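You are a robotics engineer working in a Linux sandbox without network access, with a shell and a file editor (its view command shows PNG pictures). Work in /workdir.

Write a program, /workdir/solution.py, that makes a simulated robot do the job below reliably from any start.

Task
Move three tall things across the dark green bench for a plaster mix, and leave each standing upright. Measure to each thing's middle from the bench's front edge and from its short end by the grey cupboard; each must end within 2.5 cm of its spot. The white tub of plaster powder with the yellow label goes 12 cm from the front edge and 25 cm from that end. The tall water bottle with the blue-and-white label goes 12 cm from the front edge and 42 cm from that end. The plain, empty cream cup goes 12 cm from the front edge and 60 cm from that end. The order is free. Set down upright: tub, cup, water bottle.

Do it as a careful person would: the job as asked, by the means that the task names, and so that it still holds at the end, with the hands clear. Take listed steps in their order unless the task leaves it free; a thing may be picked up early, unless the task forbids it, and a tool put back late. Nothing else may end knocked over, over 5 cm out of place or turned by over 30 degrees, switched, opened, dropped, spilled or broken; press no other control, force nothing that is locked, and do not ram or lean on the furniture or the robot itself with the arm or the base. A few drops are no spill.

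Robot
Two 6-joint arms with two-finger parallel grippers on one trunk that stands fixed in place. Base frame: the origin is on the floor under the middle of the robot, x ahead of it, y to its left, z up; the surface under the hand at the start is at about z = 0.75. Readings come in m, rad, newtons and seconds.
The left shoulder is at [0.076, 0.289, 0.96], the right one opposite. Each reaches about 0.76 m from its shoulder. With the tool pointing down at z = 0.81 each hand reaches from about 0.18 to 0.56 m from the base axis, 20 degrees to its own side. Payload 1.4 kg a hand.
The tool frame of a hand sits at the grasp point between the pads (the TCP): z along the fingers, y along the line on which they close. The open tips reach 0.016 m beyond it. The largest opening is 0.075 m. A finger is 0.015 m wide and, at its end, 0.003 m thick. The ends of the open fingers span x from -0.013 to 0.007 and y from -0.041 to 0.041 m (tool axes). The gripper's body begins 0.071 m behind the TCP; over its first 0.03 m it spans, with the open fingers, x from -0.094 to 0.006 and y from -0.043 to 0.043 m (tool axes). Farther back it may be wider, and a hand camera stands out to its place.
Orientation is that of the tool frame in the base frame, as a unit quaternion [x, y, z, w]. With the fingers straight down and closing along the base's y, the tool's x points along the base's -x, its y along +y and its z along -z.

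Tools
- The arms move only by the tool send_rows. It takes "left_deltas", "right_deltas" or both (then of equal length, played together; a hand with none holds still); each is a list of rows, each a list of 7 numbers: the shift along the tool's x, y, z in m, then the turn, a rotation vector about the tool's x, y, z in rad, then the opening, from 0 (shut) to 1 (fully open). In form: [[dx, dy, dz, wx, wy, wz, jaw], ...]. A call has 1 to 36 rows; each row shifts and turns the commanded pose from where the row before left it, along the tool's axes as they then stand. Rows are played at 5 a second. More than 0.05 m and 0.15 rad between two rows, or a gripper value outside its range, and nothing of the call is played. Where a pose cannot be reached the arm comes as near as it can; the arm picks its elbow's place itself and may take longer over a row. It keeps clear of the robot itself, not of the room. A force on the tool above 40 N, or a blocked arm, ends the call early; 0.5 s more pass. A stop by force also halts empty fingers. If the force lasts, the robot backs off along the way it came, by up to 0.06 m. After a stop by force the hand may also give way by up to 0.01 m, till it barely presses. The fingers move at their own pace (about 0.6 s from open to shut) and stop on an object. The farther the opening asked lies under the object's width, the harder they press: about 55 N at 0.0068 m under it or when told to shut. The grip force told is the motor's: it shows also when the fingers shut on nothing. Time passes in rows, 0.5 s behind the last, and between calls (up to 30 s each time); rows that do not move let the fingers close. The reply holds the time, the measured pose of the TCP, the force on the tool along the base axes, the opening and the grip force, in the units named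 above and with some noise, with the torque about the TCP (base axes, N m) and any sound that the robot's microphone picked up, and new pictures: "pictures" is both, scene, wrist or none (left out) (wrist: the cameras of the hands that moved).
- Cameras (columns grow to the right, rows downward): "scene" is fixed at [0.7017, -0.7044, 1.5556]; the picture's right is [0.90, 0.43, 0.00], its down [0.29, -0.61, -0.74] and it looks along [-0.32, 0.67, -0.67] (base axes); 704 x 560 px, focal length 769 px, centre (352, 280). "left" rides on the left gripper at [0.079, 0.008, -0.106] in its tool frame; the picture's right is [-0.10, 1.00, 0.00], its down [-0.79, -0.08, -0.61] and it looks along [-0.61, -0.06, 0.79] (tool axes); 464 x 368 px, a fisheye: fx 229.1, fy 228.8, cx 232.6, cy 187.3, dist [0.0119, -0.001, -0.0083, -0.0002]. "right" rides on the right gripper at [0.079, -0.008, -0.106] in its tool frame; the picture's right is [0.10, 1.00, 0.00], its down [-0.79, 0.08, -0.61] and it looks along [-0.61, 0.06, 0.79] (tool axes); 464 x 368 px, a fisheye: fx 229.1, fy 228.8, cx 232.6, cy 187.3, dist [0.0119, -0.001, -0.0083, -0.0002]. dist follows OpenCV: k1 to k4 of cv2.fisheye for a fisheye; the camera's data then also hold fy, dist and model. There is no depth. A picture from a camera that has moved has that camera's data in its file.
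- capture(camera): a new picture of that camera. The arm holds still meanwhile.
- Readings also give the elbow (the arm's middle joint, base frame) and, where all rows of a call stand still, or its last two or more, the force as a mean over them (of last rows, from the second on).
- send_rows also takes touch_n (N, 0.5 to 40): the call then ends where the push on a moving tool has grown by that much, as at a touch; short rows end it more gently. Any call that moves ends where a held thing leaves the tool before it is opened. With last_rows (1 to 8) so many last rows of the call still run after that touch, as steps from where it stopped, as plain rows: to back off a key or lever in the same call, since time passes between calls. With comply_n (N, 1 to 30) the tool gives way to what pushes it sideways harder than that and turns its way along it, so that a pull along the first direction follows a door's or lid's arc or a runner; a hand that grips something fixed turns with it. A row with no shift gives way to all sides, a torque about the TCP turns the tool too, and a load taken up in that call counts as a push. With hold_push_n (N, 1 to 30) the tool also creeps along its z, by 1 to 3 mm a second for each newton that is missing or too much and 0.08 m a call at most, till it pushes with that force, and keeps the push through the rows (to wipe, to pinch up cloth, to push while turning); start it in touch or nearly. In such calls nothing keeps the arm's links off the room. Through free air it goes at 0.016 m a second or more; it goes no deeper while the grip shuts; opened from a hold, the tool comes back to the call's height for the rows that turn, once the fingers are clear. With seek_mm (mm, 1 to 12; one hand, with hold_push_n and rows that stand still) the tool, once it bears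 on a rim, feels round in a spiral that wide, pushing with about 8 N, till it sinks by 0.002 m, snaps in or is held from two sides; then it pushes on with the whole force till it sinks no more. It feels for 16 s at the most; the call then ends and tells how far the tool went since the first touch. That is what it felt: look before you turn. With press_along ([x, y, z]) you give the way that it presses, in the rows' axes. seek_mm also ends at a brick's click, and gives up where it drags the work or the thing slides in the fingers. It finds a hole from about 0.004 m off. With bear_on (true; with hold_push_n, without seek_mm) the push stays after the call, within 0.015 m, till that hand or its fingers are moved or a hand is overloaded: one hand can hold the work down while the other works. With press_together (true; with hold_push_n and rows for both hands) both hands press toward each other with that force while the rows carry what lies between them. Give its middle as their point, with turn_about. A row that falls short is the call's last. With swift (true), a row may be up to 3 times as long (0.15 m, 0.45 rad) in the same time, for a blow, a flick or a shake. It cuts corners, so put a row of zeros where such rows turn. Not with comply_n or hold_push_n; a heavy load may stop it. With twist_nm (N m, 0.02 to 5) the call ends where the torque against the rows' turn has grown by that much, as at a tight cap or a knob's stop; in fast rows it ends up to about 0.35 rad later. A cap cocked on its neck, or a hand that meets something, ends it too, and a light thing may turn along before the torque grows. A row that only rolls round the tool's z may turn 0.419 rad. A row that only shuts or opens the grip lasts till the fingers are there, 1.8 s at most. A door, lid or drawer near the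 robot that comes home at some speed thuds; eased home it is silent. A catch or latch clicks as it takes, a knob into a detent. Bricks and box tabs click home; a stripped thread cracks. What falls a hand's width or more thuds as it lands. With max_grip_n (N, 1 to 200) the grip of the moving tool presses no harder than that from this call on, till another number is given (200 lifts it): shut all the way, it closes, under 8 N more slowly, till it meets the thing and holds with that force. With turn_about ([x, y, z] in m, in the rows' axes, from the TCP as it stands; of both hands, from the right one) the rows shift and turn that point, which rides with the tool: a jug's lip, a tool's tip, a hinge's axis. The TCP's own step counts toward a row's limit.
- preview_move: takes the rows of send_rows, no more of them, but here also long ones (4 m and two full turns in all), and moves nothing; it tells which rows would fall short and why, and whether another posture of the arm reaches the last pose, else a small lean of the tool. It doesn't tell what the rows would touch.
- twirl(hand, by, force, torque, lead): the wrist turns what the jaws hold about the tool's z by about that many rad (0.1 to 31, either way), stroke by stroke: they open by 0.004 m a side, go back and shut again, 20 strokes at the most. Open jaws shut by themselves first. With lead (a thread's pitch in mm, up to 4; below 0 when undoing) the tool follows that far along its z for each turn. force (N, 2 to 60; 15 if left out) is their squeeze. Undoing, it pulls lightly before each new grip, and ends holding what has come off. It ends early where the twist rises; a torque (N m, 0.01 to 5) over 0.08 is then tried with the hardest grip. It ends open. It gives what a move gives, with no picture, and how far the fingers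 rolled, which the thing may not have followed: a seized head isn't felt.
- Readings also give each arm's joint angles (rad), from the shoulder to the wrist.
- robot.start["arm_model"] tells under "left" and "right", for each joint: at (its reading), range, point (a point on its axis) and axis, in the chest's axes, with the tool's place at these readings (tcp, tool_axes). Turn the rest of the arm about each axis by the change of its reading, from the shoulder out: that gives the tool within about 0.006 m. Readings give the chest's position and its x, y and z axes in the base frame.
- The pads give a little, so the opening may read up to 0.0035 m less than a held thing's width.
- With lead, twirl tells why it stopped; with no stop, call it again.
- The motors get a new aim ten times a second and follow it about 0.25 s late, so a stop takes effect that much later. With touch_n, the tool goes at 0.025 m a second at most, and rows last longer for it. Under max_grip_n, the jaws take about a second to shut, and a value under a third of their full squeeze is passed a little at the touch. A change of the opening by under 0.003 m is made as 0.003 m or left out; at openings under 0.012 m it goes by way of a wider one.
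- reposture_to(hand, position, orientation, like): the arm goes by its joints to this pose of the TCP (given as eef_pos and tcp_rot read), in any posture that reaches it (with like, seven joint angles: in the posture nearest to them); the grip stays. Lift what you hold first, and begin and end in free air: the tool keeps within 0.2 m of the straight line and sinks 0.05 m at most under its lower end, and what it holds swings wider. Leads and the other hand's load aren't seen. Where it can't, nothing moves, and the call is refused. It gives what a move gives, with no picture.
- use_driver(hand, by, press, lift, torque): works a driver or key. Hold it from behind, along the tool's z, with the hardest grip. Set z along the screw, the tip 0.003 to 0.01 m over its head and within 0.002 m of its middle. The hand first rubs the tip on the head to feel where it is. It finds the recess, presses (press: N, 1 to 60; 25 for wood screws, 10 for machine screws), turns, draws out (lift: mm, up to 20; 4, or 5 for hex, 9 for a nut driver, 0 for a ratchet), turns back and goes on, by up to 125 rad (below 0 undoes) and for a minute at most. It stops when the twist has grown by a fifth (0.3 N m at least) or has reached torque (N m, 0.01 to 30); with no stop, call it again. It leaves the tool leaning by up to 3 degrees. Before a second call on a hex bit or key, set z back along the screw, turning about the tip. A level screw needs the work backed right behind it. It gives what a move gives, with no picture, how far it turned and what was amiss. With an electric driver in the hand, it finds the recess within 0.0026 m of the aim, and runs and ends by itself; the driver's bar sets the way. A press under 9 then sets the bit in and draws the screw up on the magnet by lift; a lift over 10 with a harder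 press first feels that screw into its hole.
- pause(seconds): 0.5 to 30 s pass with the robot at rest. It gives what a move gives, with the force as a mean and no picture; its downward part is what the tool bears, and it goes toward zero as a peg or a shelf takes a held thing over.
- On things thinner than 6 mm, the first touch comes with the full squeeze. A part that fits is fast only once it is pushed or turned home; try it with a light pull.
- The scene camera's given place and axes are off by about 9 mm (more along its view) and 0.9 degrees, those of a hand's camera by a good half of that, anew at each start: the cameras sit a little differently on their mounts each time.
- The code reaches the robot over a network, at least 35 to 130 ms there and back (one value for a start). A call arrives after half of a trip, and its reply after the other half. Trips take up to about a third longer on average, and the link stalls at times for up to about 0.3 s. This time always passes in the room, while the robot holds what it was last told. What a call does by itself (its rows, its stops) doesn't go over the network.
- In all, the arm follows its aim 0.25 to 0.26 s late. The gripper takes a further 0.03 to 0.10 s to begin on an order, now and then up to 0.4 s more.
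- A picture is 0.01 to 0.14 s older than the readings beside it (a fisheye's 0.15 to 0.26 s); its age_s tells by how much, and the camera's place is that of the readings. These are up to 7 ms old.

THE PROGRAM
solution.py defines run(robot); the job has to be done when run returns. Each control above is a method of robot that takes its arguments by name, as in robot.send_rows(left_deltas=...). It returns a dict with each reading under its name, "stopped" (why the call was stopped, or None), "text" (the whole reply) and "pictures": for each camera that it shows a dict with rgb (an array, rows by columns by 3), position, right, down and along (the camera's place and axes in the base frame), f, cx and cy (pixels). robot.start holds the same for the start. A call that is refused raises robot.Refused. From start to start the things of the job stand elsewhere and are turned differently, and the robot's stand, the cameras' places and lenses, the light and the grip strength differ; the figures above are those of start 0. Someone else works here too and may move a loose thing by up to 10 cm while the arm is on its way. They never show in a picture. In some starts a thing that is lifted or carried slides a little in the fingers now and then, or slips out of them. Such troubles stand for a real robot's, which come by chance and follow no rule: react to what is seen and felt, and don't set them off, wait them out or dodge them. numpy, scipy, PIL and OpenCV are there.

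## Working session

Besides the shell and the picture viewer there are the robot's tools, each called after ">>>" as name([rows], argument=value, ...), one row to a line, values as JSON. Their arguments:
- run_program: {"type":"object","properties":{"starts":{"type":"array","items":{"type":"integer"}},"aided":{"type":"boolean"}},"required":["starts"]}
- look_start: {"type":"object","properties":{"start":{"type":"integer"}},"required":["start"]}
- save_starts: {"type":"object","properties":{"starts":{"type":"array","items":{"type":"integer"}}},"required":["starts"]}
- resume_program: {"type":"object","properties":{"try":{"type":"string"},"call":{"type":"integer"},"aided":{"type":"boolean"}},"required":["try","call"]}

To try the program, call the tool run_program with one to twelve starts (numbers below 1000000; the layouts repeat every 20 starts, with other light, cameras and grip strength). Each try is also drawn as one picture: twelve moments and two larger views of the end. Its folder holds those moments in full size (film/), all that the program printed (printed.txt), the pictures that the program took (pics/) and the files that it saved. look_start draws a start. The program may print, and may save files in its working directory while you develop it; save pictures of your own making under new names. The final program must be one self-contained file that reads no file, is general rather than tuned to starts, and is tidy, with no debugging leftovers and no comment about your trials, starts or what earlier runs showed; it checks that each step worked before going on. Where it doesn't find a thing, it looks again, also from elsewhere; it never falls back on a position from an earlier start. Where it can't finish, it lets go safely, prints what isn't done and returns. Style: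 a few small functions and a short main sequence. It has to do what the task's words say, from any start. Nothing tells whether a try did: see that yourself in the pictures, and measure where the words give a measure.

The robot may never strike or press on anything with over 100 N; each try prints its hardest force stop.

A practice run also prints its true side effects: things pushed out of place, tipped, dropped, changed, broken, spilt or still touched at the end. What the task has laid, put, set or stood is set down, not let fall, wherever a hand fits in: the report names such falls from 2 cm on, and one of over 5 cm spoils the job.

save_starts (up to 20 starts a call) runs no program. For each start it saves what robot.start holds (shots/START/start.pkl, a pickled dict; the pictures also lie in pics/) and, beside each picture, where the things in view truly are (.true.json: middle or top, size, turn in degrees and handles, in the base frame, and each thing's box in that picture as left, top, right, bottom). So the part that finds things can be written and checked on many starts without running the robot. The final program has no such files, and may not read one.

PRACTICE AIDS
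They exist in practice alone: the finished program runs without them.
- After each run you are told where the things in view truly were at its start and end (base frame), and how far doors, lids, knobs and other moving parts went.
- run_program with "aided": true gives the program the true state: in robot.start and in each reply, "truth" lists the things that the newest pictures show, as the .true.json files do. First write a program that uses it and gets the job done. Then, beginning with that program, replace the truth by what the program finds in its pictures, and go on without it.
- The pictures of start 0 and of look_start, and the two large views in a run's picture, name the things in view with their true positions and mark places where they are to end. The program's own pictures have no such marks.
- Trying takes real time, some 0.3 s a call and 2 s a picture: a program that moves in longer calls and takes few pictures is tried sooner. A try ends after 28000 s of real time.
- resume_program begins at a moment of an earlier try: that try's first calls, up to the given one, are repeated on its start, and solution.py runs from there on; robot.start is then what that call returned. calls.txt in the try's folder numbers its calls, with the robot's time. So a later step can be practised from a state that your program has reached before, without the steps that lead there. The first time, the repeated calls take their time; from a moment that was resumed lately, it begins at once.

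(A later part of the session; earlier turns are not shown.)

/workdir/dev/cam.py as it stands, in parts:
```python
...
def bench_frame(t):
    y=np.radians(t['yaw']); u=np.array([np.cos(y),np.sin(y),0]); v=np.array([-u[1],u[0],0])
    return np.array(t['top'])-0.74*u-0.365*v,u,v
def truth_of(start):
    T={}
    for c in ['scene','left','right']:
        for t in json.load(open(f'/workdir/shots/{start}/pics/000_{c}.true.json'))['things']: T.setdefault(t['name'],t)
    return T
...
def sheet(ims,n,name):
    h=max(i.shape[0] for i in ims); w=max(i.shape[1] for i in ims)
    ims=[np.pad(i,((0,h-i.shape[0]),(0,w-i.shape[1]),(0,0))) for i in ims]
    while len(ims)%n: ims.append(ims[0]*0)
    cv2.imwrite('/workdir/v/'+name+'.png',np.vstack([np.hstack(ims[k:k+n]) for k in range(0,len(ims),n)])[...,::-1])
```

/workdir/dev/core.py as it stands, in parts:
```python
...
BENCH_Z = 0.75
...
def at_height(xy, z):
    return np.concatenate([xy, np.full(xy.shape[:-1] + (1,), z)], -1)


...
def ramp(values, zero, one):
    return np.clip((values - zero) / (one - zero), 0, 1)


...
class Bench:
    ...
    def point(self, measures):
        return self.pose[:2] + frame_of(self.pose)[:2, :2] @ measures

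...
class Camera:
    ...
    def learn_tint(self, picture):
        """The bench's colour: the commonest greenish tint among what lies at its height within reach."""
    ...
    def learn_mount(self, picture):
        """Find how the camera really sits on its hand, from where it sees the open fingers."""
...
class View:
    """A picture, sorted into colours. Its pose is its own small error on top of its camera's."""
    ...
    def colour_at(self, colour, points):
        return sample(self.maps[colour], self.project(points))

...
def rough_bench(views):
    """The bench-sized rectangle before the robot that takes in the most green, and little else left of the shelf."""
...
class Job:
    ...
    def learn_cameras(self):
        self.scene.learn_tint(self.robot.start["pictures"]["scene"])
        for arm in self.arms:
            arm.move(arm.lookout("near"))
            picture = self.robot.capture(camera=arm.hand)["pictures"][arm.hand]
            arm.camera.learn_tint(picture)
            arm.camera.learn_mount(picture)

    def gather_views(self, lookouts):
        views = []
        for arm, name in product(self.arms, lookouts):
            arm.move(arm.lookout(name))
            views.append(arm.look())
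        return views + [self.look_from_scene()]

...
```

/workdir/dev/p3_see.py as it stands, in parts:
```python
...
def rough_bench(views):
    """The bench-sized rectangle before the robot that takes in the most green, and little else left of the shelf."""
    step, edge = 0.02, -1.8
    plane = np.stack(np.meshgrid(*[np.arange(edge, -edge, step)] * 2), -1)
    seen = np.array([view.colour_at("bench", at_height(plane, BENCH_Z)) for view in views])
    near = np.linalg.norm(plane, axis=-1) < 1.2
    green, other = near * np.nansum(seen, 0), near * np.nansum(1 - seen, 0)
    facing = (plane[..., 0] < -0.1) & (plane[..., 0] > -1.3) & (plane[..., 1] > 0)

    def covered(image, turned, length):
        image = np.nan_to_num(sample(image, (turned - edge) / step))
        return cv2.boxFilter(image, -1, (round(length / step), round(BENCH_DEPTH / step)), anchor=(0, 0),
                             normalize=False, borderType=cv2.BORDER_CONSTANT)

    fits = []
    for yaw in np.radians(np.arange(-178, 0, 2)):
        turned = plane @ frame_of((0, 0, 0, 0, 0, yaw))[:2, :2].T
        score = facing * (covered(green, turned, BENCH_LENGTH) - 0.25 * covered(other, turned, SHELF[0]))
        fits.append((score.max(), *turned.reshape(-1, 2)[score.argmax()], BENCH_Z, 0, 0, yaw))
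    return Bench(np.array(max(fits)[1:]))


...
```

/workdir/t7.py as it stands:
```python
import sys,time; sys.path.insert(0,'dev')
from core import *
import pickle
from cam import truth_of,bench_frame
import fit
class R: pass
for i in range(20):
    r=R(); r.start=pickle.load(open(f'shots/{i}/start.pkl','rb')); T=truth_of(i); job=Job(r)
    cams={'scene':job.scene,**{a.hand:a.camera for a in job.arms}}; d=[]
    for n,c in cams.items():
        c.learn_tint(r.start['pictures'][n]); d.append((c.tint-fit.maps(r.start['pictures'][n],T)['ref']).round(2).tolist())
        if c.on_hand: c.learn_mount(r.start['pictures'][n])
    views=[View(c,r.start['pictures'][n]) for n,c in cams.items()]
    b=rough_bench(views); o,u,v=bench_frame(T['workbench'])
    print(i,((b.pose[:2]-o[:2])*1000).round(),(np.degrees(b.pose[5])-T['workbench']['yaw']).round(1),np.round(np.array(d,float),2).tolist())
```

```bash
cd /workdir; cat dev/p6_main.py dev/hook.py; cat dev/t6.py dev/t7.py dev/cam.py
```

```text
# ---------------------------------------------------------------- the job

class Job:
    def __init__(self, robot):
        self.robot, self.things = robot, things_of_the_job()
        self.arms = [Arm(robot, hand) for hand in SIDES]
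        self.scene = Camera("scene", robot.start["pictures"]["scene"])
        self.bench = self.clutter = self.bare = None

    def look_from_scene(self):
        return View(self.scene, self.robot.capture(camera="scene")["pictures"]["scene"])

    def learn_cameras(self):
        self.scene.learn_tint(self.robot.start["pictures"]["scene"])
        for arm in self.arms:
            arm.move(arm.lookout("near"))
            picture = self.robot.capture(camera=arm.hand)["pictures"][arm.hand]
            arm.camera.learn_tint(picture)
            arm.camera.learn_mount(picture)

    def gather_views(self, lookouts):
        views = []
        for arm, name in product(self.arms, lookouts):
            arm.move(arm.lookout(name))
            views.append(arm.look())
        return views + [self.look_from_scene()]

    def find_bench(self, views, spreads):
        fresh = self.bench is None
        bench, self.bench = rough_bench(views) if fresh else self.bench, None
        spreads[bench] = (0.05, 0.05, 0, 0, 0, 0.1)
        support = align(views, [bench], spreads, (32, 24, 16, 10, 6) if fresh else (10, 6))
        if min(support[bench, 0], support[bench, 1]) < 20:
            raise Mishap("the bench's edges are not in sight")
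        self.bench = bench

    def find_things(self, views, spreads):
        allowed = (self.bench.inside(CELLS) > 0.01) & (self.bench.from_shelf(CELLS) > 0.01)
        for thing in self.things:
            score = np.where(allowed, likeness(thing, views), -np.inf)
            if score.max() < 1:
                raise Mishap(f"the {thing.name} is not in sight")
            thing.pose = np.r_[CELLS[score.argmax()], BENCH_Z, 0, 0, 0]
            allowed &= np.linalg.norm(CELLS - thing.pose[:2], axis=1) > thing.radius + 0.02
            spreads[thing] = (0.03, 0.03, 0, 0, 0, 0)
        support = align(views, [self.bench, *self.things], spreads, (12, 8, 5, 3))
        for thing in self.things:
            if support[thing, 0] < 40:
                raise Mishap(f"the {thing.name} is not seen standing upright")

    def survey(self):
        """Measure the bench, the things and the clutter; failing that, look again from more places."""
        for lookouts in (("near", "rest"), ("far", "near", "rest")):
            views = self.gather_views(lookouts)
            spreads = {owner: owner.spread for view in views for owner in (view, view.camera)}
            try:
                self.find_bench(views, spreads)
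                self.find_things(views, spreads)
            except Mishap as mishap:
                trouble = mishap
                continue
            self.clutter, self.bare = cluttered_cells(views, self.things), bare_cells(views)
            return
        raise trouble

    def check_nothing_moved(self, busy):
        """Bare bench where something stood at the survey means that it has been moved since."""
        views = [self.look_from_scene()] + [arm.look() for arm in self.arms if arm is not busy]
        stood = self.clutter.copy()
        for thing in self.things:
            stood |= np.linalg.norm(GRID - thing.pose[:2], axis=-1) < thing.radius
        stood = ndimage.binary_erosion(stood & ~self.bare & (self.bench.inside(GRID) > 0.02))
        if ndimage.binary_opening(stood & bare_cells(views), np.ones((2, 2))).sum() > 5:
            raise Mishap("something on the bench has been moved")

    def todo(self):
        return [thing for thing in self.things if self.miss(thing) > CLOSE_ENOUGH]

    def miss(self, thing):
        return np.linalg.norm(self.bench.measure(thing.pose[:2]) - thing.spot)


def sight(grip, within):
    """Where the hand's own camera sees the thing's foot; it has to be within that of where it was."""
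    view, thing = grip.arm.look(), replace(grip.thing, pose=grip.thing.pose.copy())
    spreads = {thing: (0.02, 0.02, 0.01, 0, 0, 0), view: (0, 0, 0, 0.015, 0.015, 0.015)}
    support = align([view], [thing], spreads, (30, 20, 12, 6, 4))
    if support[thing, 0] < 16 or np.linalg.norm(thing.pose[:3] - grip.thing.pose[:3]) > within:
        raise Mishap(f"the {thing.name} is not where it was")
    return thing.pose[:3]


def pick_up(job, grip):
    """Grip the thing and return the height at which the hand then has its foot."""
    arm, thing = grip.arm, grip.thing
    hover = grip.frames(thing.pose[:2], BENCH_Z + HOVER)
    arm.jaw = thing.jaw
    arm.move(arm.overhead(hover))
    job.check_nothing_moved(arm)
    arm.move(hover, step=0.025)
    foot = sight(grip, 0.03)
    arm.settle(grip.frames(foot[:2], foot[2] + 0.04))
    foot = sight(grip, 0.03)
    job.check_nothing_moved(arm)
    arm.settle(grip.frames(foot[:2], foot[2] + 0.04))
    arm.settle(grip.frames(foot[:2], foot[2]))
    sight(grip, 0.03)
    arm.set_jaw(0, rows=5)
    return foot


def carry(grip, route, foot):
    arm, z = grip.arm, foot[2] + grip.thing.lift
    arm.settle(grip.frames(foot[:2], z), within=0.003)
    arm.look()
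    arm.move(*grip.frames(route[1:], z), step=0.016)
    arm.settle(grip.frames(route[-1], z), within=0.003)
    arm.look()


def set_down(grip, xy, foot):
    grip.arm.move(grip.frames(xy, foot[2] - 0.008), step=0.004, touch_n=8)


def withdraw(arm, jaw):
    arm.set_jaw(jaw, rows=4)
    above = shifted(arm.frame(), (0, 0, HOVER))
    arm.move(above, step=0.015)
    arm.jaw = 1.0
    arm.move(arm.overhead(above), arm.lookout("rest"))


def perform(job, move):
    try:
        foot = pick_up(job, move.grip)
        carry(move.grip, move.route, foot)
        set_down(move.grip, move.route[-1], foot)
    except Mishap as mishap:
        print(f"Starting over: {mishap}.")
    withdraw(move.grip.arm, move.grip.thing.jaw)


def run(robot):
    job = Job(robot)
    try:
        job.learn_cameras()
        job.survey()
        for _ in range(MAX_MOVES):
            if not job.todo():
                break
            perform(job, Planner(job.arms, job.bench, job.things, job.clutter).next_move(job.todo()))
            job.survey()
    except Mishap as mishap:
        print(f"Not done: {mishap}.")
        return
    for thing in job.things:
        print(f"The {thing.name} stands {100 * job.miss(thing):.1f} cm from its spot.")


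# ================================================================ development only
import pickle, time, traceback
np.set_printoptions(precision=4, suppress=True, linewidth=220)
class Recorder:
    def __init__(s, robot):
        s.robot, s.start, s.Refused, s.log, s.truth = robot, robot.start, getattr(robot, 'Refused', Exception), [('start', {}, robot.start)], {}
        s.note(robot.start)
    def note(s, r):
        for t in r.get('truth', []) or []: s.truth[t['name']] = t
    def __getattr__(s, name):
        def call(**kw):
            r = getattr(s.robot, name)(**kw); s.log.append((name, kw, r)); s.note(r)
            odd = [l for l in r['text'].split('\n') if name != 'capture' and not l.startswith(('time_s', 'left_', 'right_', 'chest', 'left joints', 'right joints'))]
            if odd or r['stopped']: print(f'   [{len(s.log)-1}] !!', r['stopped'], odd)
            return r
        return call
REC = None
NAMES = {'tub': 'plaster tub', 'cup': 'instrument cup', 'bottle': 'water bottle'}
def say(*a): print(f'[{len(REC.log)-1}]', *a)
def tru(thing):
    t = REC.truth.get(NAMES[thing.name])
    return None if t is None else np.r_[t['centre'][:2], t['foot_top_z'][0]]
def wrap(owner, name, after):
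    f = owner[name] if isinstance(owner, dict) else getattr(owner, name)
    def g(*a, **k):
        t = time.process_time(); r = f(*a, **k); after(r, time.process_time() - t, *a); return r
    owner.__setitem__(name, g) if isinstance(owner, dict) else setattr(owner, name, g)
def mm(v): return np.round(np.asarray(v) * 1000, 1).tolist()
def after_survey(r, dt, job):
    say(f'survey {dt:.1f}s bench', job.bench.pose[:2], np.degrees(job.bench.pose[5]).round(1), [(t.name, mm(job.bench.measure(t.pose[:2])), None if tru(t) is None else mm(t.pose[:2] - tru(t)[:2])) for t in job.things])
wrap(Job, 'survey', after_survey)
wrap(Planner, 'next_move', lambda m, dt, *a: say(f'plan {dt:.1f}s', m.grip.thing.name, m.grip.arm.hand, 'tilt', np.degrees(m.grip.tilt).round(), 'swing', np.degrees(m.grip.swing).round(), 'side', m.grip.side, 'cost', round(m.cost, 2), m.route[0], m.route[-1], len(m.route)))
G = globals()
LAST = {}
wrap(G, 'align', lambda r, dt, *a: LAST.update(s=[int(v) for v in r.values()]))
def state(g):
    t = REC.truth.get(NAMES[g.thing.name], {}); a = g.arm
    return f"tcp {a.frame()[:3,3]} open {a.opening()} F {a.reading[a.hand+'_ft_force']} gf {a.reading[a.hand+'_grasp_force']} true {tru(g.thing)} tilt {t.get('tilt')}"
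wrap(G, 'sight', lambda r, dt, g, *a: say('  sight', r, LAST['s']))
wrap(G, 'pick_up', lambda r, dt, job, g, *a: say('  picked', state(g)))
wrap(G, 'carry', lambda r, dt, g, *a: say('  carried', state(g)))
wrap(G, 'set_down', lambda r, dt, g, *a: say('  down', state(g)))
_run = run
def run(robot):
    global REC
    REC = Recorder(robot)
    try: _run(REC)
    finally:
        if hasattr(robot, 'Refused'): pickle.dump(REC.log, open('log.pkl', 'wb'))
import numpy as np, cv2, pickle, json
from scipy.spatial.transform import Rotation as Rot
from scipy.ndimage import map_coordinates
from scipy.optimize import least_squares
np.set_printoptions(precision=4,suppress=True,linewidth=200)
def axes(pic):
    R=np.array([pic['right'],pic['down'],pic['along']]).T
    return Rot.from_matrix(R).as_matrix()
def proj(pic,P,p=None,R=None):
    p=pic['position'] if p is None else p; R=axes(pic) if R is None else R
    c=(np.asarray(P)-p)@R
    r=np.hypot(c[...,0],c[...,1])+1e-12; th=np.arctan2(r,c[...,2])
    if 'dist' in pic:
        k=pic['dist']; d=th*(1+k[0]*th**2+k[1]*th**4+k[2]*th**6+k[3]*th**8); d=np.where(th>1.35,1e3,d)
    else: d=np.tan(np.minimum(th,1.5))
    return np.stack([pic['cx']+pic['f']*d*c[...,0]/r,pic['cy']+pic.get('fy',pic['f'])*d*c[...,1]/r],-1)
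def circle(c,r,z,n=48):
    a=np.linspace(0,2*np.pi,n,endpoint=False); return np.c_[c[0]+r*np.cos(a),c[1]+r*np.sin(a),np.full(n,z)]
def bench_frame(t):
    y=np.radians(t['yaw']); u=np.array([np.cos(y),np.sin(y),0]); v=np.array([-u[1],u[0],0])
    return np.array(t['top'])-0.74*u-0.365*v,u,v
def truth_of(start):
    T={}
    for c in ['scene','left','right']:
        for t in json.load(open(f'/workdir/shots/{start}/pics/000_{c}.true.json'))['things']: T.setdefault(t['name'],t)
    return T
def curves(T):
    o,u,v=bench_frame(T['workbench']); s=np.linspace(0,1,80)[:,None]
    C={'front':o+u*s*1.48,'end':o+v*s*.73,'back':o+.73*v+u*s*.7}
    for n,r,z in [('plaster tub',.045,.84),('instrument cup',.033,.845),('green mixing bowl',.0585,.826),('lid',.016,.966)]:
        if n in T: C[n]=circle(T[n]['centre'],r,z)
    return C
def draw(pic,C,p=None,R=None,s=2,col=(255,0,0),im=None):
    if im is None: im=cv2.resize(pic['rgb'],None,fx=s,fy=s,interpolation=cv2.INTER_CUBIC)
    for c in C.values():
        for x,y in proj(pic,c,p,R):
            if abs(x)<2000 and abs(y)<2000: cv2.circle(im,(int(round((x+.5)*s-.5)),int(round((y+.5)*s-.5))),1,col,-1)
    return im
def sheet(ims,n,name):
    h=max(i.shape[0] for i in ims); w=max(i.shape[1] for i in ims)
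    ims=[np.pad(i,((0,h-i.shape[0]),(0,w-i.shape[1]),(0,0))) for i in ims]
    while len(ims)%n: ims.append(ims[0]*0)
    cv2.imwrite('/workdir/v/'+name+'.png',np.vstack([np.hstack(ims[k:k+n]) for k in range(0,len(ims),n)])[...,::-1])cat: dev/t6.py: No such file or directory
cat: dev/t7.py: No such file or directory
```

```bash
cd /workdir; cat build.sh; cat t6.py; echo ------; cat t7.py; ls runs/* v; cat summary.py
```

```text
cd /workdir; cat dev/p[1-6]_*.py > dev/core.py; if [ "$1" = final ]; then cp dev/core.py solution.py; else cat dev/core.py dev/hook.py > solution.py; fi
import sys,time; sys.path.insert(0,'dev')
from core import *
import pickle
from cam import truth_of,bench_frame
from base import ik
class R: pass
for i in range(20):
    r=R(); r.start=pickle.load(open(f'shots/{i}/start.pkl','rb')); T=truth_of(i); job=Job(r)
    if i==0:
        for a in job.arms:
            for n in LOOKOUTS: f=a.lookout(n); print(a.hand,n,a.reaches(f),ik(a.hand,f[:3,3],f[:3,:3]))
    t=time.time()
    cams={'scene':job.scene,**{a.hand:a.camera for a in job.arms}}
    for n,c in cams.items():
        c.learn_tint(r.start['pictures'][n])
        if c.on_hand: c.learn_mount(r.start['pictures'][n])
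    views=[View(c,r.start['pictures'][n]) for n,c in cams.items()]
    sp={o:o.spread for v in views for o in (v,v.camera)}
    try:
        job.find_bench(views,sp); job.find_things(views,sp)
    except Mishap as m: print(i,m); continue
    o,u,v=bench_frame(T['workbench'])
    N={'tub': 'plaster tub', 'cup': 'instrument cup', 'bottle': 'water bottle'}
    print(i,round(time.time()-t,1),((job.bench.pose[:2]-o[:2])*1000).round(),(np.degrees(job.bench.pose[5])-T['workbench']['yaw']).round(1),[((job.bench.measure(t.pose[:2])-[(T[N[t.name]]['centre']-o)@u,(T[N[t.name]]['centre']-o)@v])*1000).round().tolist() for t in job.things])
------
import sys,time; sys.path.insert(0,'dev')
from core import *
import pickle
from cam import truth_of,bench_frame
import fit
class R: pass
for i in range(20):
    r=R(); r.start=pickle.load(open(f'shots/{i}/start.pkl','rb')); T=truth_of(i); job=Job(r)
    cams={'scene':job.scene,**{a.hand:a.camera for a in job.arms}}; d=[]
    for n,c in cams.items():
        c.learn_tint(r.start['pictures'][n]); d.append((c.tint-fit.maps(r.start['pictures'][n],T)['ref']).round(2).tolist())
        if c.on_hand: c.learn_mount(r.start['pictures'][n])
    views=[View(c,r.start['pictures'][n]) for n,c in cams.items()]
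    b=rough_bench(views); o,u,v=bench_frame(T['workbench'])
    print(i,((b.pose[:2]-o[:2])*1000).round(),(np.degrees(b.pose[5])-T['workbench']['yaw']).round(1),np.round(np.array(d,float),2).tolist())
runs/002_start1:
calls.txt
film
film.png
log.pkl
pics
printed.txt
solution.py

v:
a.png
left.png
scene0.png
scene1.png
scene2.png
scene3.png
scene4.png
import pickle, json, numpy as np
for i in range(20):
    s=pickle.load(open(f'shots/{i}/start.pkl','rb'))
    T={}
    for c in ['scene','left','right']:
        for t in json.load(open(f'shots/{i}/pics/000_{c}.true.json'))['things']: T.setdefault(t['name'],t)
    p=s['pictures']['scene']
    print(i,'bench',T['workbench']['top'],T['workbench']['yaw'],T['workbench']['size'],'cam',p['position'],p['along'],p['f'], 'chest',s['chest position'])
    print('   ',*[(n[:12],T[n]['centre'][:2],T[n]['size']) for n in ['plaster tub','instrument cup','water bottle'] if n in T])
    print('   ',*[(n[:12],T[n]['centre'][:2]) for n in T if n in ['green mixing bowl','kitchen scale','water beaker','brass hinge articulator']], s['left_eef_pos'],s['right_eef_pos'])
    if i==0: n0=set(T); print(n0)
    else: print('    extra',set(T)-n0)
```

```bash
cd /workdir; cat > t8.py <<'E'
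import sys,time; sys.path.insert(0,'dev')
from core import *
import pickle
from cam import truth_of,bench_frame,sheet
class R: pass
ims=[]
for i in [0,1,2,3,12,15]:
    r=R(); r.start=pickle.load(open(f'shots/{i}/start.pkl','rb')); T=truth_of(i); job=Job(r)
    cams={'scene':job.scene,**{a.hand:a.camera for a in job.arms}}
    for n,c in cams.items():
        c.learn_tint(r.start['pictures'][n])
        if c.on_hand: c.learn_mount(r.start['pictures'][n])
    views=[View(c,r.start['pictures'][n]) for n,c in cams.items()]
    step=0.01
    plane=np.stack(np.meshgrid(np.arange(1.4,-0.6,-step),np.arange(1.3,-1.3,-step),indexing='ij'),-1)
    b=rough_bench(views); o,u,v=bench_frame(T['workbench'])
    for vw in views:
        s=vw.colour_at('bench',at_height(plane,BENCH_Z))
        im=np.dstack([np.nan_to_num(1-s)*160,np.nan_to_num(s)*255,np.isnan(s)*80]).astype(np.uint8).copy()
        def px(p): return (int((1.3-p[1])/step),int((1.4-p[0])/step))
        for pts,col in (([o,o+1.48*u,o+1.48*u+.73*v,o+.73*v],(255,255,255)),([b.point(np.array(m)) for m in [(0,0),(1.48,0),(1.48,.73),(0,.73)]],(255,255,0))):
            cv2.polylines(im,[np.array([px(p) for p in pts])],True,col,1)
        ims.append(im)
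sheet(ims,6,'a')
E
python3 t8.py
```

```text
(no output)
```

View /workdir/v/a.png

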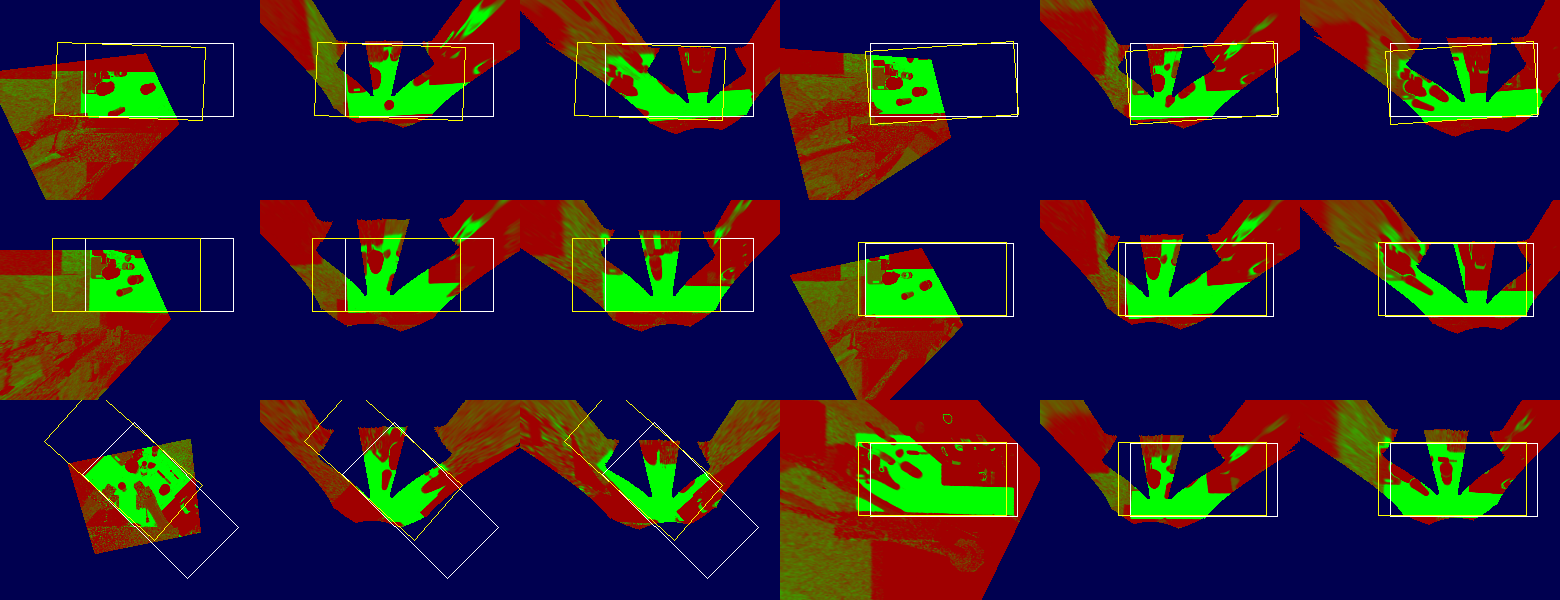

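```bash
cd /workdir; python3 - <<'E'
s=open('dev/p3_see.py').read()
s=s.replace('''    seen = np.array([view.colour_at("bench", at_height(plane, BENCH_Z)) for view in views])
''','''    seen = np.array([ramp(view.colour_at("bench", at_height(plane, BENCH_Z)), 0.7, 0.95) for view in views])
''')
open('dev/p3_see.py','w').write(s)
E
sh build.sh; python3 t6.py
```

```text
left near True [ 0.0043 -0.1458  0.      1.7044  1.3603  1.4693 -0.4207]
left far True [ 0.2847  0.0778  0.      1.4127  1.0536  1.4347 -0.1969]
left rest True [-0.6761 -0.2534  0.      1.7534  1.3     0.9087 -1.0464]
right near True [ 0.3366 -0.1371  0.      1.6983  1.3402  1.5258 -0.1816]
right far True [ 0.5068 -0.0029  0.      1.4919  1.0836  1.8066  0.3503]
right rest True [-0.1783 -0.6465  0.      1.9978  1.1561  1.1747 -0.4831]
0 the bottle is not seen standing upright
1 3.1 [0. 2.] 0.1 [[0.0, 1.0], [-1.0, 2.0], [-0.0, -0.0]]
2 the bottle is not in sight
3 3.1 [-7.  1.] 0.5 [[5.0, 2.0], [4.0, 2.0], [4.0, 1.0]]
4 3.2 [ 2. -6.] -0.4 [[-3.0, -0.0], [1.0, 0.0], [-2.0, 0.0]]
5 3.1 [9. 4.] -0.8 [[-0.0, 0.0], [-3.0, 2.0], [-0.0, 0.0]]
6 3.2 [4. 2.] -0.5 [[4.0, 1.0], [3.0, 3.0], [3.0, 1.0]]
7 the tub is not seen standing upright
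8 3.6 [7. 9.] -0.7 [[5.0, 2.0], [2.0, 3.0], [4.0, 1.0]]
9 3.2 [-2. -6.] 0.0 [[-3.0, 1.0], [-4.0, 4.0], [-4.0, 0.0]]
10 the tub is not seen standing upright
11 3.6 [-6.  6.] 0.4 [[5.0, 2.0], [2.0, 3.0], [3.0, 1.0]]
12 the bottle is not in sight
13 the tub is not seen standing upright
14 the bench's edges are not in sight
15 the tub is not seen standing upright
16 the tub is not seen standing upright
17 3.2 [-2. -5.] 0.6 [[-3.0, 1.0], [-4.0, 3.0], [-4.0, 1.0]]
18 the tub is not seen standing upright
19 3.4 [-4. -6.] 0.1 [[-1.0, 1.0], [-2.0, 2.0], [-2.0, 0.0]]
```

```bash
cd /workdir; cat > dev/collect.py <<'E'
def _run(robot):
    job = Job(robot)
    job.learn_cameras()
    job.gather_views(("far", "near", "rest"))
E
cat dev/core.py dev/hook.py dev/collect.py > solution.py
```

```text
(no output)
```

>>> run_program(starts=[0,1,2,3,4,5,6,7,8,9], aided=true)

```text
start 0: the program ran to its end; ended at 15 s after 17 calls; force stops 0; side effects: none; picture: runs/003_start0/film.png
truly, at the start (base frame, m): plaster tub middle [0.532, -0.231, 0.795], turned -90.0 degrees; workbench top [0.595, -0.29, 0.75], turned -90.0 degrees; instrument cup middle [0.314, 0.052, 0.798], turned 36.0 degrees; water bottle middle [0.675, -0.009, 0.856], turned 168.0 degrees; green mixing bowl middle [0.53, 0.16, 0.788], turned -90.0 degrees; kitchen scale tare button middle [0.494, 0.275, 0.769], slid to -0.0 (shut 0.0, open 0.002); lid middle [0.675, -0.009, 0.96], turned 168.0 degrees; top bench drawer unit drawer middle [0.499, 0.15, 0.636], slid to 0.0 (shut 0.0, open 0.495); articulator upper arm middle [0.651, 0.21, 0.804], turned to -0.0 degrees (shut 0.0, open 115.0); kitchen scale middle [0.58, 0.33, 0.759], turned -90.0 degrees; brass hinge articulator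 middle [0.665, 0.21, 0.785], turned -90.0 degrees; water beaker middle [0.69, 0.13, 0.798], turned -90.0 degrees; yellow note middle [0.692, -0.532, 1.027], turned -90.0 degrees
truly, at the end (base frame, m): plaster tub middle [0.532, -0.231, 0.795], turned -90.0 degrees; workbench top [0.595, -0.29, 0.75], turned -90.0 degrees; instrument cup middle [0.314, 0.052, 0.798], turned 36.0 degrees; water bottle middle [0.675, -0.009, 0.856], turned 168.0 degrees; kitchen scale tare button middle [0.494, 0.275, 0.769], slid to -0.0 (shut 0.0, open 0.002); kitchen scale middle [0.58, 0.33, 0.759], turned -90.0 degrees; green mixing bowl middle [0.53, 0.16, 0.788], turned -90.0 degrees
truly, parts that move: kitchen scale tare button slides from 0 (shut) to 2 (open) mm: -0 at the start, -0 to -0 on the way, -0 at the end; top bench drawer unit drawer slides from 0 (shut) to 495 (open) mm: 0 at the start, 0 to 0 on the way, 0 at the end; articulator upper arm turns from 0 (shut) to 115 (open) degrees: -0 at the start, -0 to -0 on the way, -0 at the end

start 1: the program ran to its end; ended at 15 s after 17 calls; force stops 0; side effects: none; picture: runs/003_start1/film.png
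truly, at the start (base frame, m): plaster tub middle [0.462, -0.13, 0.795], turned -142.0 degrees; workbench top [0.595, -0.34, 0.75], turned -90.0 degrees; instrument cup middle [0.368, 0.021, 0.798], turned -134.0 degrees; water bottle middle [0.609, -0.041, 0.856], turned -19.0 degrees; green mixing bowl middle [0.537, 0.11, 0.788], turned -90.0 degrees; kitchen scale tare button middle [0.501, 0.225, 0.769], slid to -0.0 (shut 0.0, open 0.002); lid middle [0.609, -0.041, 0.96], turned -19.0 degrees; top bench drawer unit drawer middle [0.499, 0.1, 0.636], slid to 0.0 (shut 0.0, open 0.495); articulator upper arm middle [0.658, 0.16, 0.804], turned to -0.0 degrees (shut 0.0, open 115.0); kitchen scale middle [0.587, 0.28, 0.759], turned -90.0 degrees; brass hinge articulator middle [0.672, 0.16, 0.785], turned -90.0 degrees; water beaker middle [0.697, 0.08, 0.798], turned -90.0 degrees
truly, at the end (base frame, m): plaster tub middle [0.462, -0.13, 0.795], turned -142.0 degrees; workbench top [0.595, -0.34, 0.75], turned -90.0 degrees; instrument cup middle [0.368, 0.021, 0.798], turned -134.0 degrees; water bottle middle [0.609, -0.041, 0.856], turned -19.0 degrees; kitchen scale tare button middle [0.501, 0.225, 0.769], slid to -0.0 (shut 0.0, open 0.002); lid middle [0.609, -0.041, 0.96], turned -19.0 degrees; kitchen scale middle [0.587, 0.28, 0.759], turned -90.0 degrees
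truly, parts that move: kitchen scale tare button slides from 0 (shut) to 2 (open) mm: -0 at the start, -0 to -0 on the way, -0 at the end; top bench drawer unit drawer slides from 0 (shut) to 495 (open) mm: 0 at the start, 0 to 0 on the way, 0 at the end; articulator upper arm turns from 0 (shut) to 115 (open) degrees: -0 at the start, -0 to -0 on the way, -0 at the end

start 2: the program ran to its end; ended at 14 s after 17 calls; force stops 0; side effects: none; picture: runs/003_start2/film.png
truly, at the start (base frame, m): plaster tub middle [0.622, -0.078, 0.795], turned -3.0 degrees; workbench top [0.645, -0.29, 0.75], turned -90.0 degrees; instrument cup middle [0.51, 0.028, 0.798], turned -86.0 degrees; water bottle middle [0.743, -0.039, 0.856], turned 26.0 degrees
truly, at the end (base frame, m): plaster tub middle [0.622, -0.078, 0.795], turned -3.0 degrees; workbench top [0.645, -0.29, 0.75], turned -90.0 degrees; instrument cup middle [0.51, 0.028, 0.798], turned -86.0 degrees; water bottle middle [0.743, -0.039, 0.856], turned 26.0 degrees
truly, parts that move: kitchen scale tare button slides from 0 (shut) to 2 (open) mm: -0 at the start, -0 to -0 on the way, -0 at the end

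start 3: the program ran to its end; ended at 14 s after 17 calls; force stops 0; side effects: none; picture: runs/003_start3/film.png
truly, at the start (base frame, m): plaster tub middle [0.564, -0.181, 0.795], turned -116.0 degrees; workbench top [0.595, -0.29, 0.75], turned -90.0 degrees; instrument cup middle [0.471, -0.004, 0.798], turned 137.0 degrees; water bottle middle [0.663, -0.024, 0.856], turned 9.0 degrees; green mixing bowl middle [0.632, 0.16, 0.788], turned -90.0 degrees; kitchen scale tare button middle [0.596, 0.275, 0.769], slid to -0.0 (shut 0.0, open 0.002); lid middle [0.663, -0.024, 0.96], turned 9.0 degrees; top bench drawer unit drawer middle [0.499, 0.15, 0.636], slid to 0.0 (shut 0.0, open 0.495); yellow note middle [0.692, -0.532, 1.027], turned -90.0 degrees
truly, at the end (base frame, m): plaster tub middle [0.564, -0.181, 0.795], turned -116.0 degrees; workbench top [0.595, -0.29, 0.75], turned -90.0 degrees; instrument cup middle [0.471, -0.004, 0.798], turned 137.0 degrees; water bottle middle [0.663, -0.024, 0.856], turned 9.0 degrees; kitchen scale tare button middle [0.596, 0.275, 0.769], slid to -0.0 (shut 0.0, open 0.002)
truly, parts that move: kitchen scale tare button slides from 0 (shut) to 2 (open) mm: -0 at the start, -0 to -0 on the way, -0 at the end; top bench drawer unit drawer slides from 0 (shut) to 495 (open) mm: 0 at the start, 0 to 0 on the way, 0 at the end; articulator upper arm turns from 0 (shut) to 115 (open) degrees: -0 at the start, -0 to -0 on the way, -0 at the end

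start 4: the program ran to its end; ended at 16 s after 17 calls; force stops 0; side effects: none; picture: runs/003_start4/film.png
truly, at the start (base frame, m): plaster tub middle [0.426, -0.168, 0.795], turned 3.0 degrees; workbench top [0.595, -0.34, 0.75], turned -90.0 degrees; instrument cup middle [0.311, -0.058, 0.798], turned -60.0 degrees; water bottle middle [0.565, -0.014, 0.856], turned -128.0 degrees; green mixing bowl middle [0.508, 0.11, 0.788], turned -90.0 degrees; kitchen scale tare button middle [0.472, 0.225, 0.769], slid to -0.0 (shut 0.0, open 0.002); lid middle [0.565, -0.014, 0.96], turned -128.0 degrees; kitchen scale middle [0.558, 0.28, 0.759], turned -90.0 degrees; articulator upper arm middle [0.629, 0.16, 0.804], turned to -0.0 degrees (shut 0.0, open 115.0); brass hinge articulator middle [0.643, 0.16, 0.785], turned -90.0 degrees; top bench drawer unit drawer middle [0.499, 0.1, 0.636], slid to 0.0 (shut 0.0, open 0.495); water beaker middle [0.668, 0.08, 0.798], turned -90.0 degrees
truly, at the end (base frame, m): plaster tub middle [0.426, -0.168, 0.795], turned 3.0 degrees; workbench top [0.595, -0.34, 0.75], turned -90.0 degrees; instrument cup middle [0.311, -0.058, 0.798], turned -60.0 degrees; water bottle middle [0.565, -0.014, 0.856], turned -128.0 degrees; kitchen scale tare button middle [0.472, 0.225, 0.769], slid to -0.0 (shut 0.0, open 0.002); kitchen scale middle [0.558, 0.28, 0.759], turned -90.0 degrees
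truly, parts that move: kitchen scale tare button slides from 0 (shut) to 2 (open) mm: -0 at the start, -0 to -0 on the way, -0 at the end; articulator upper arm turns from 0 (shut) to 115 (open) degrees: -0 at the start, -0 to -0 on the way, -0 at the end; top bench drawer unit drawer slides from 0 (shut) to 495 (open) mm: 0 at the start, 0 to 0 on the way, 0 at the end

start 5: the program ran to its end; ended at 15 s after 17 calls; force stops 0; side effects: none; picture: runs/003_start5/film.png
truly, at the start (base frame, m): plaster tub middle [0.355, -0.259, 0.795], turned 172.0 degrees; workbench top [0.595, -0.39, 0.75], turned -90.0 degrees; instrument cup middle [0.355, -0.125, 0.798], turned -78.0 degrees; water bottle middle [0.644, -0.097, 0.856], turned -56.0 degrees; green mixing bowl middle [0.497, 0.06, 0.788], turned -90.0 degrees; kitchen scale tare button middle [0.461, 0.175, 0.769], slid to -0.0 (shut 0.0, open 0.002); lid middle [0.644, -0.097, 0.96], turned -56.0 degrees; articulator upper arm middle [0.618, 0.11, 0.804], turned to -0.0 degrees (shut 0.0, open 115.0); top bench drawer unit drawer middle [0.499, 0.05, 0.636], slid to 0.0 (shut 0.0, open 0.495); kitchen scale middle [0.547, 0.23, 0.759], turned -90.0 degrees; brass hinge articulator middle [0.632, 0.11, 0.785], turned -90.0 degrees; water beaker middle [0.657, 0.03, 0.798], turned -90.0 degrees
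truly, at the end (base frame, m): plaster tub middle [0.355, -0.259, 0.795], turned 172.0 degrees; workbench top [0.595, -0.39, 0.75], turned -90.0 degrees; instrument cup middle [0.355, -0.125, 0.798], turned -78.0 degrees; water bottle middle [0.644, -0.097, 0.856], turned -56.0 degrees; kitchen scale tare button middle [0.461, 0.175, 0.769], slid to -0.0 (shut 0.0, open 0.002); kitchen scale middle [0.547, 0.23, 0.759], turned -90.0 degrees; lid middle [0.644, -0.097, 0.96], turned -56.0 degrees
truly, parts that move: kitchen scale tare button slides from 0 (shut) to 2 (open) mm: -0 at the start, -0 to -0 on the way, -0 at the end; articulator upper arm turns from 0 (shut) to 115 (open) degrees: -0 at the start, -0 to -0 on the way, -0 at the end; top bench drawer unit drawer slides from 0 (shut) to 495 (open) mm: 0 at the start, 0 to 0 on the way, 0 at the end

start 6: the program ran to its end; ended at 15 s after 17 calls; force stops 0; side effects: none; picture: runs/003_start6/film.png
truly, at the start (base frame, m): plaster tub middle [0.515, -0.1, 0.795], turned 146.0 degrees; workbench top [0.595, -0.34, 0.75], turned -90.0 degrees; instrument cup middle [0.412, 0.024, 0.798], turned -1.0 degrees; water bottle middle [0.715, -0.017, 0.856], turned -165.0 degrees; green mixing bowl middle [0.58, 0.153, 0.788], turned -90.0 degrees; lid middle [0.715, -0.017, 0.96], turned -165.0 degrees; kitchen scale middle [0.63, 0.323, 0.759], turned -90.0 degrees
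truly, at the end (base frame, m): plaster tub middle [0.515, -0.1, 0.795], turned 146.0 degrees; workbench top [0.595, -0.34, 0.75], turned -90.0 degrees; instrument cup middle [0.412, 0.024, 0.798], turned -1.0 degrees; water bottle middle [0.715, -0.017, 0.856], turned -165.0 degrees; kitchen scale tare button middle [0.544, 0.268, 0.769], slid to -0.0 (shut 0.0, open 0.002)
truly, parts that move: articulator upper arm turns from 0 (shut) to 115 (open) degrees: -0 at the start, -0 to -0 on the way, -0 at the end; kitchen scale tare button slides from 0 (shut) to 2 (open) mm: -0 at the start, -0 to -0 on the way, -0 at the end

start 7: the program ran to its end; ended at 16 s after 17 calls; force stops 0; side effects: none; picture: runs/003_start7/film.png
truly, at the start (base frame, m): plaster tub middle [0.571, -0.212, 0.795], turned -97.0 degrees; workbench top [0.595, -0.39, 0.75], turned -90.0 degrees; instrument cup middle [0.513, -0.061, 0.798], turned -64.0 degrees; water bottle middle [0.72, -0.121, 0.856], turned 78.0 degrees; kitchen scale tare button middle [0.6, 0.175, 0.769], slid to -0.0 (shut 0.0, open 0.002); green mixing bowl middle [0.636, 0.06, 0.788], turned -90.0 degrees; top bench drawer unit drawer middle [0.499, 0.05, 0.636], slid to 0.0 (shut 0.0, open 0.495)
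truly, at the end (base frame, m): plaster tub middle [0.571, -0.212, 0.795], turned -97.0 degrees; workbench top [0.595, -0.39, 0.75], turned -90.0 degrees; instrument cup middle [0.513, -0.061, 0.798], turned -64.0 degrees; water bottle middle [0.72, -0.121, 0.856], turned 78.0 degrees
truly, parts that move: kitchen scale tare button slides from 0 (shut) to 2 (open) mm: -0 at the start, -0 to -0 on the way, -0 at the end; top bench drawer unit drawer slides from 0 (shut) to 495 (open) mm: 0 at the start, 0 to 0 on the way, 0 at the end; articulator upper arm turns from 0 (shut) to 115 (open) degrees: -0 at the start, -0 to -0 on the way, -0 at the end

start 8: the program ran to its end; ended at 16 s after 17 calls; force stops 0; side effects: none; picture: runs/003_start8/film.png
truly, at the start (base frame, m): plaster tub middle [0.44, -0.365, 0.795], turned -34.0 degrees; workbench top [0.545, -0.39, 0.75], turned -90.0 degrees; instrument cup middle [0.293, -0.128, 0.798], turned 144.0 degrees; water bottle middle [0.478, -0.137, 0.856], turned -78.0 degrees; lid middle [0.478, -0.137, 0.96], turned -78.0 degrees; green mixing bowl middle [0.474, 0.06, 0.788], turned -90.0 degrees; kitchen scale tare button middle [0.438, 0.175, 0.769], slid to -0.0 (shut 0.0, open 0.002); black phone middle [0.663, -0.48, 0.829], turned -46.0 degrees; articulator upper arm middle [0.595, 0.11, 0.804], turned to -0.0 degrees (shut 0.0, open 115.0); kitchen scale middle [0.524, 0.23, 0.759], turned -90.0 degrees; brass hinge articulator middle [0.609, 0.11, 0.785], turned -90.0 degrees; water beaker middle [0.634, 0.03, 0.798], turned -90.0 degrees; yellow note middle [0.642, -0.632, 1.027], turned -90.0 degrees; white plastic dish middle [0.655, -0.614, 1.067], turned -90.0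 degrees
truly, at the end (base frame, m): plaster tub middle [0.44, -0.365, 0.795], turned -34.0 degrees; workbench top [0.545, -0.39, 0.75], turned -90.0 degrees; instrument cup middle [0.293, -0.128, 0.798], turned 144.0 degrees; water bottle middle [0.478, -0.137, 0.856], turned -78.0 degrees; lid middle [0.478, -0.137, 0.96], turned -78.0 degrees; kitchen scale tare button middle [0.438, 0.175, 0.769], slid to -0.0 (shut 0.0, open 0.002); kitchen scale middle [0.524, 0.23, 0.759], turned -90.0 degrees
truly, parts that move: kitchen scale tare button slides from 0 (shut) to 2 (open) mm: -0 at the start, -0 to -0 on the way, -0 at the end; articulator upper arm turns from 0 (shut) to 115 (open) degrees: -0 at the start, -0 to -0 on the way, -0 at the end

start 9: the program ran to its end; ended at 15 s after 17 calls; force stops 0; side effects: none; picture: runs/003_start9/film.png
truly, at the start (base frame, m): plaster tub middle [0.536, -0.193, 0.795], turned -32.0 degrees; workbench top [0.645, -0.34, 0.75], turned -90.0 degrees; instrument cup middle [0.374, 0.036, 0.798], turned -86.0 degrees; water bottle middle [0.69, -0.051, 0.856], turned -24.0 degrees; green mixing bowl middle [0.583, 0.11, 0.788], turned -90.0 degrees; kitchen scale tare button middle [0.547, 0.225, 0.769], slid to -0.0 (shut 0.0, open 0.002); lid middle [0.69, -0.051, 0.96], turned -24.0 degrees
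truly, at the end (base frame, m): plaster tub middle [0.536, -0.193, 0.795], turned -32.0 degrees; workbench top [0.645, -0.34, 0.75], turned -90.0 degrees; instrument cup middle [0.374, 0.036, 0.798], turned -86.0 degrees; water bottle middle [0.69, -0.051, 0.856], turned -24.0 degrees; kitchen scale tare button middle [0.547, 0.225, 0.769], slid to -0.0 (shut 0.0, open 0.002)
truly, parts that move: kitchen scale tare button slides from 0 (shut) to 2 (open) mm: -0 at the start, -0 to -0 on the way, -0 at the end; articulator upper arm turns from 0 (shut) to 115 (open) degrees: -0 at the start, -0 to -0 on the way, -0 at the end
```

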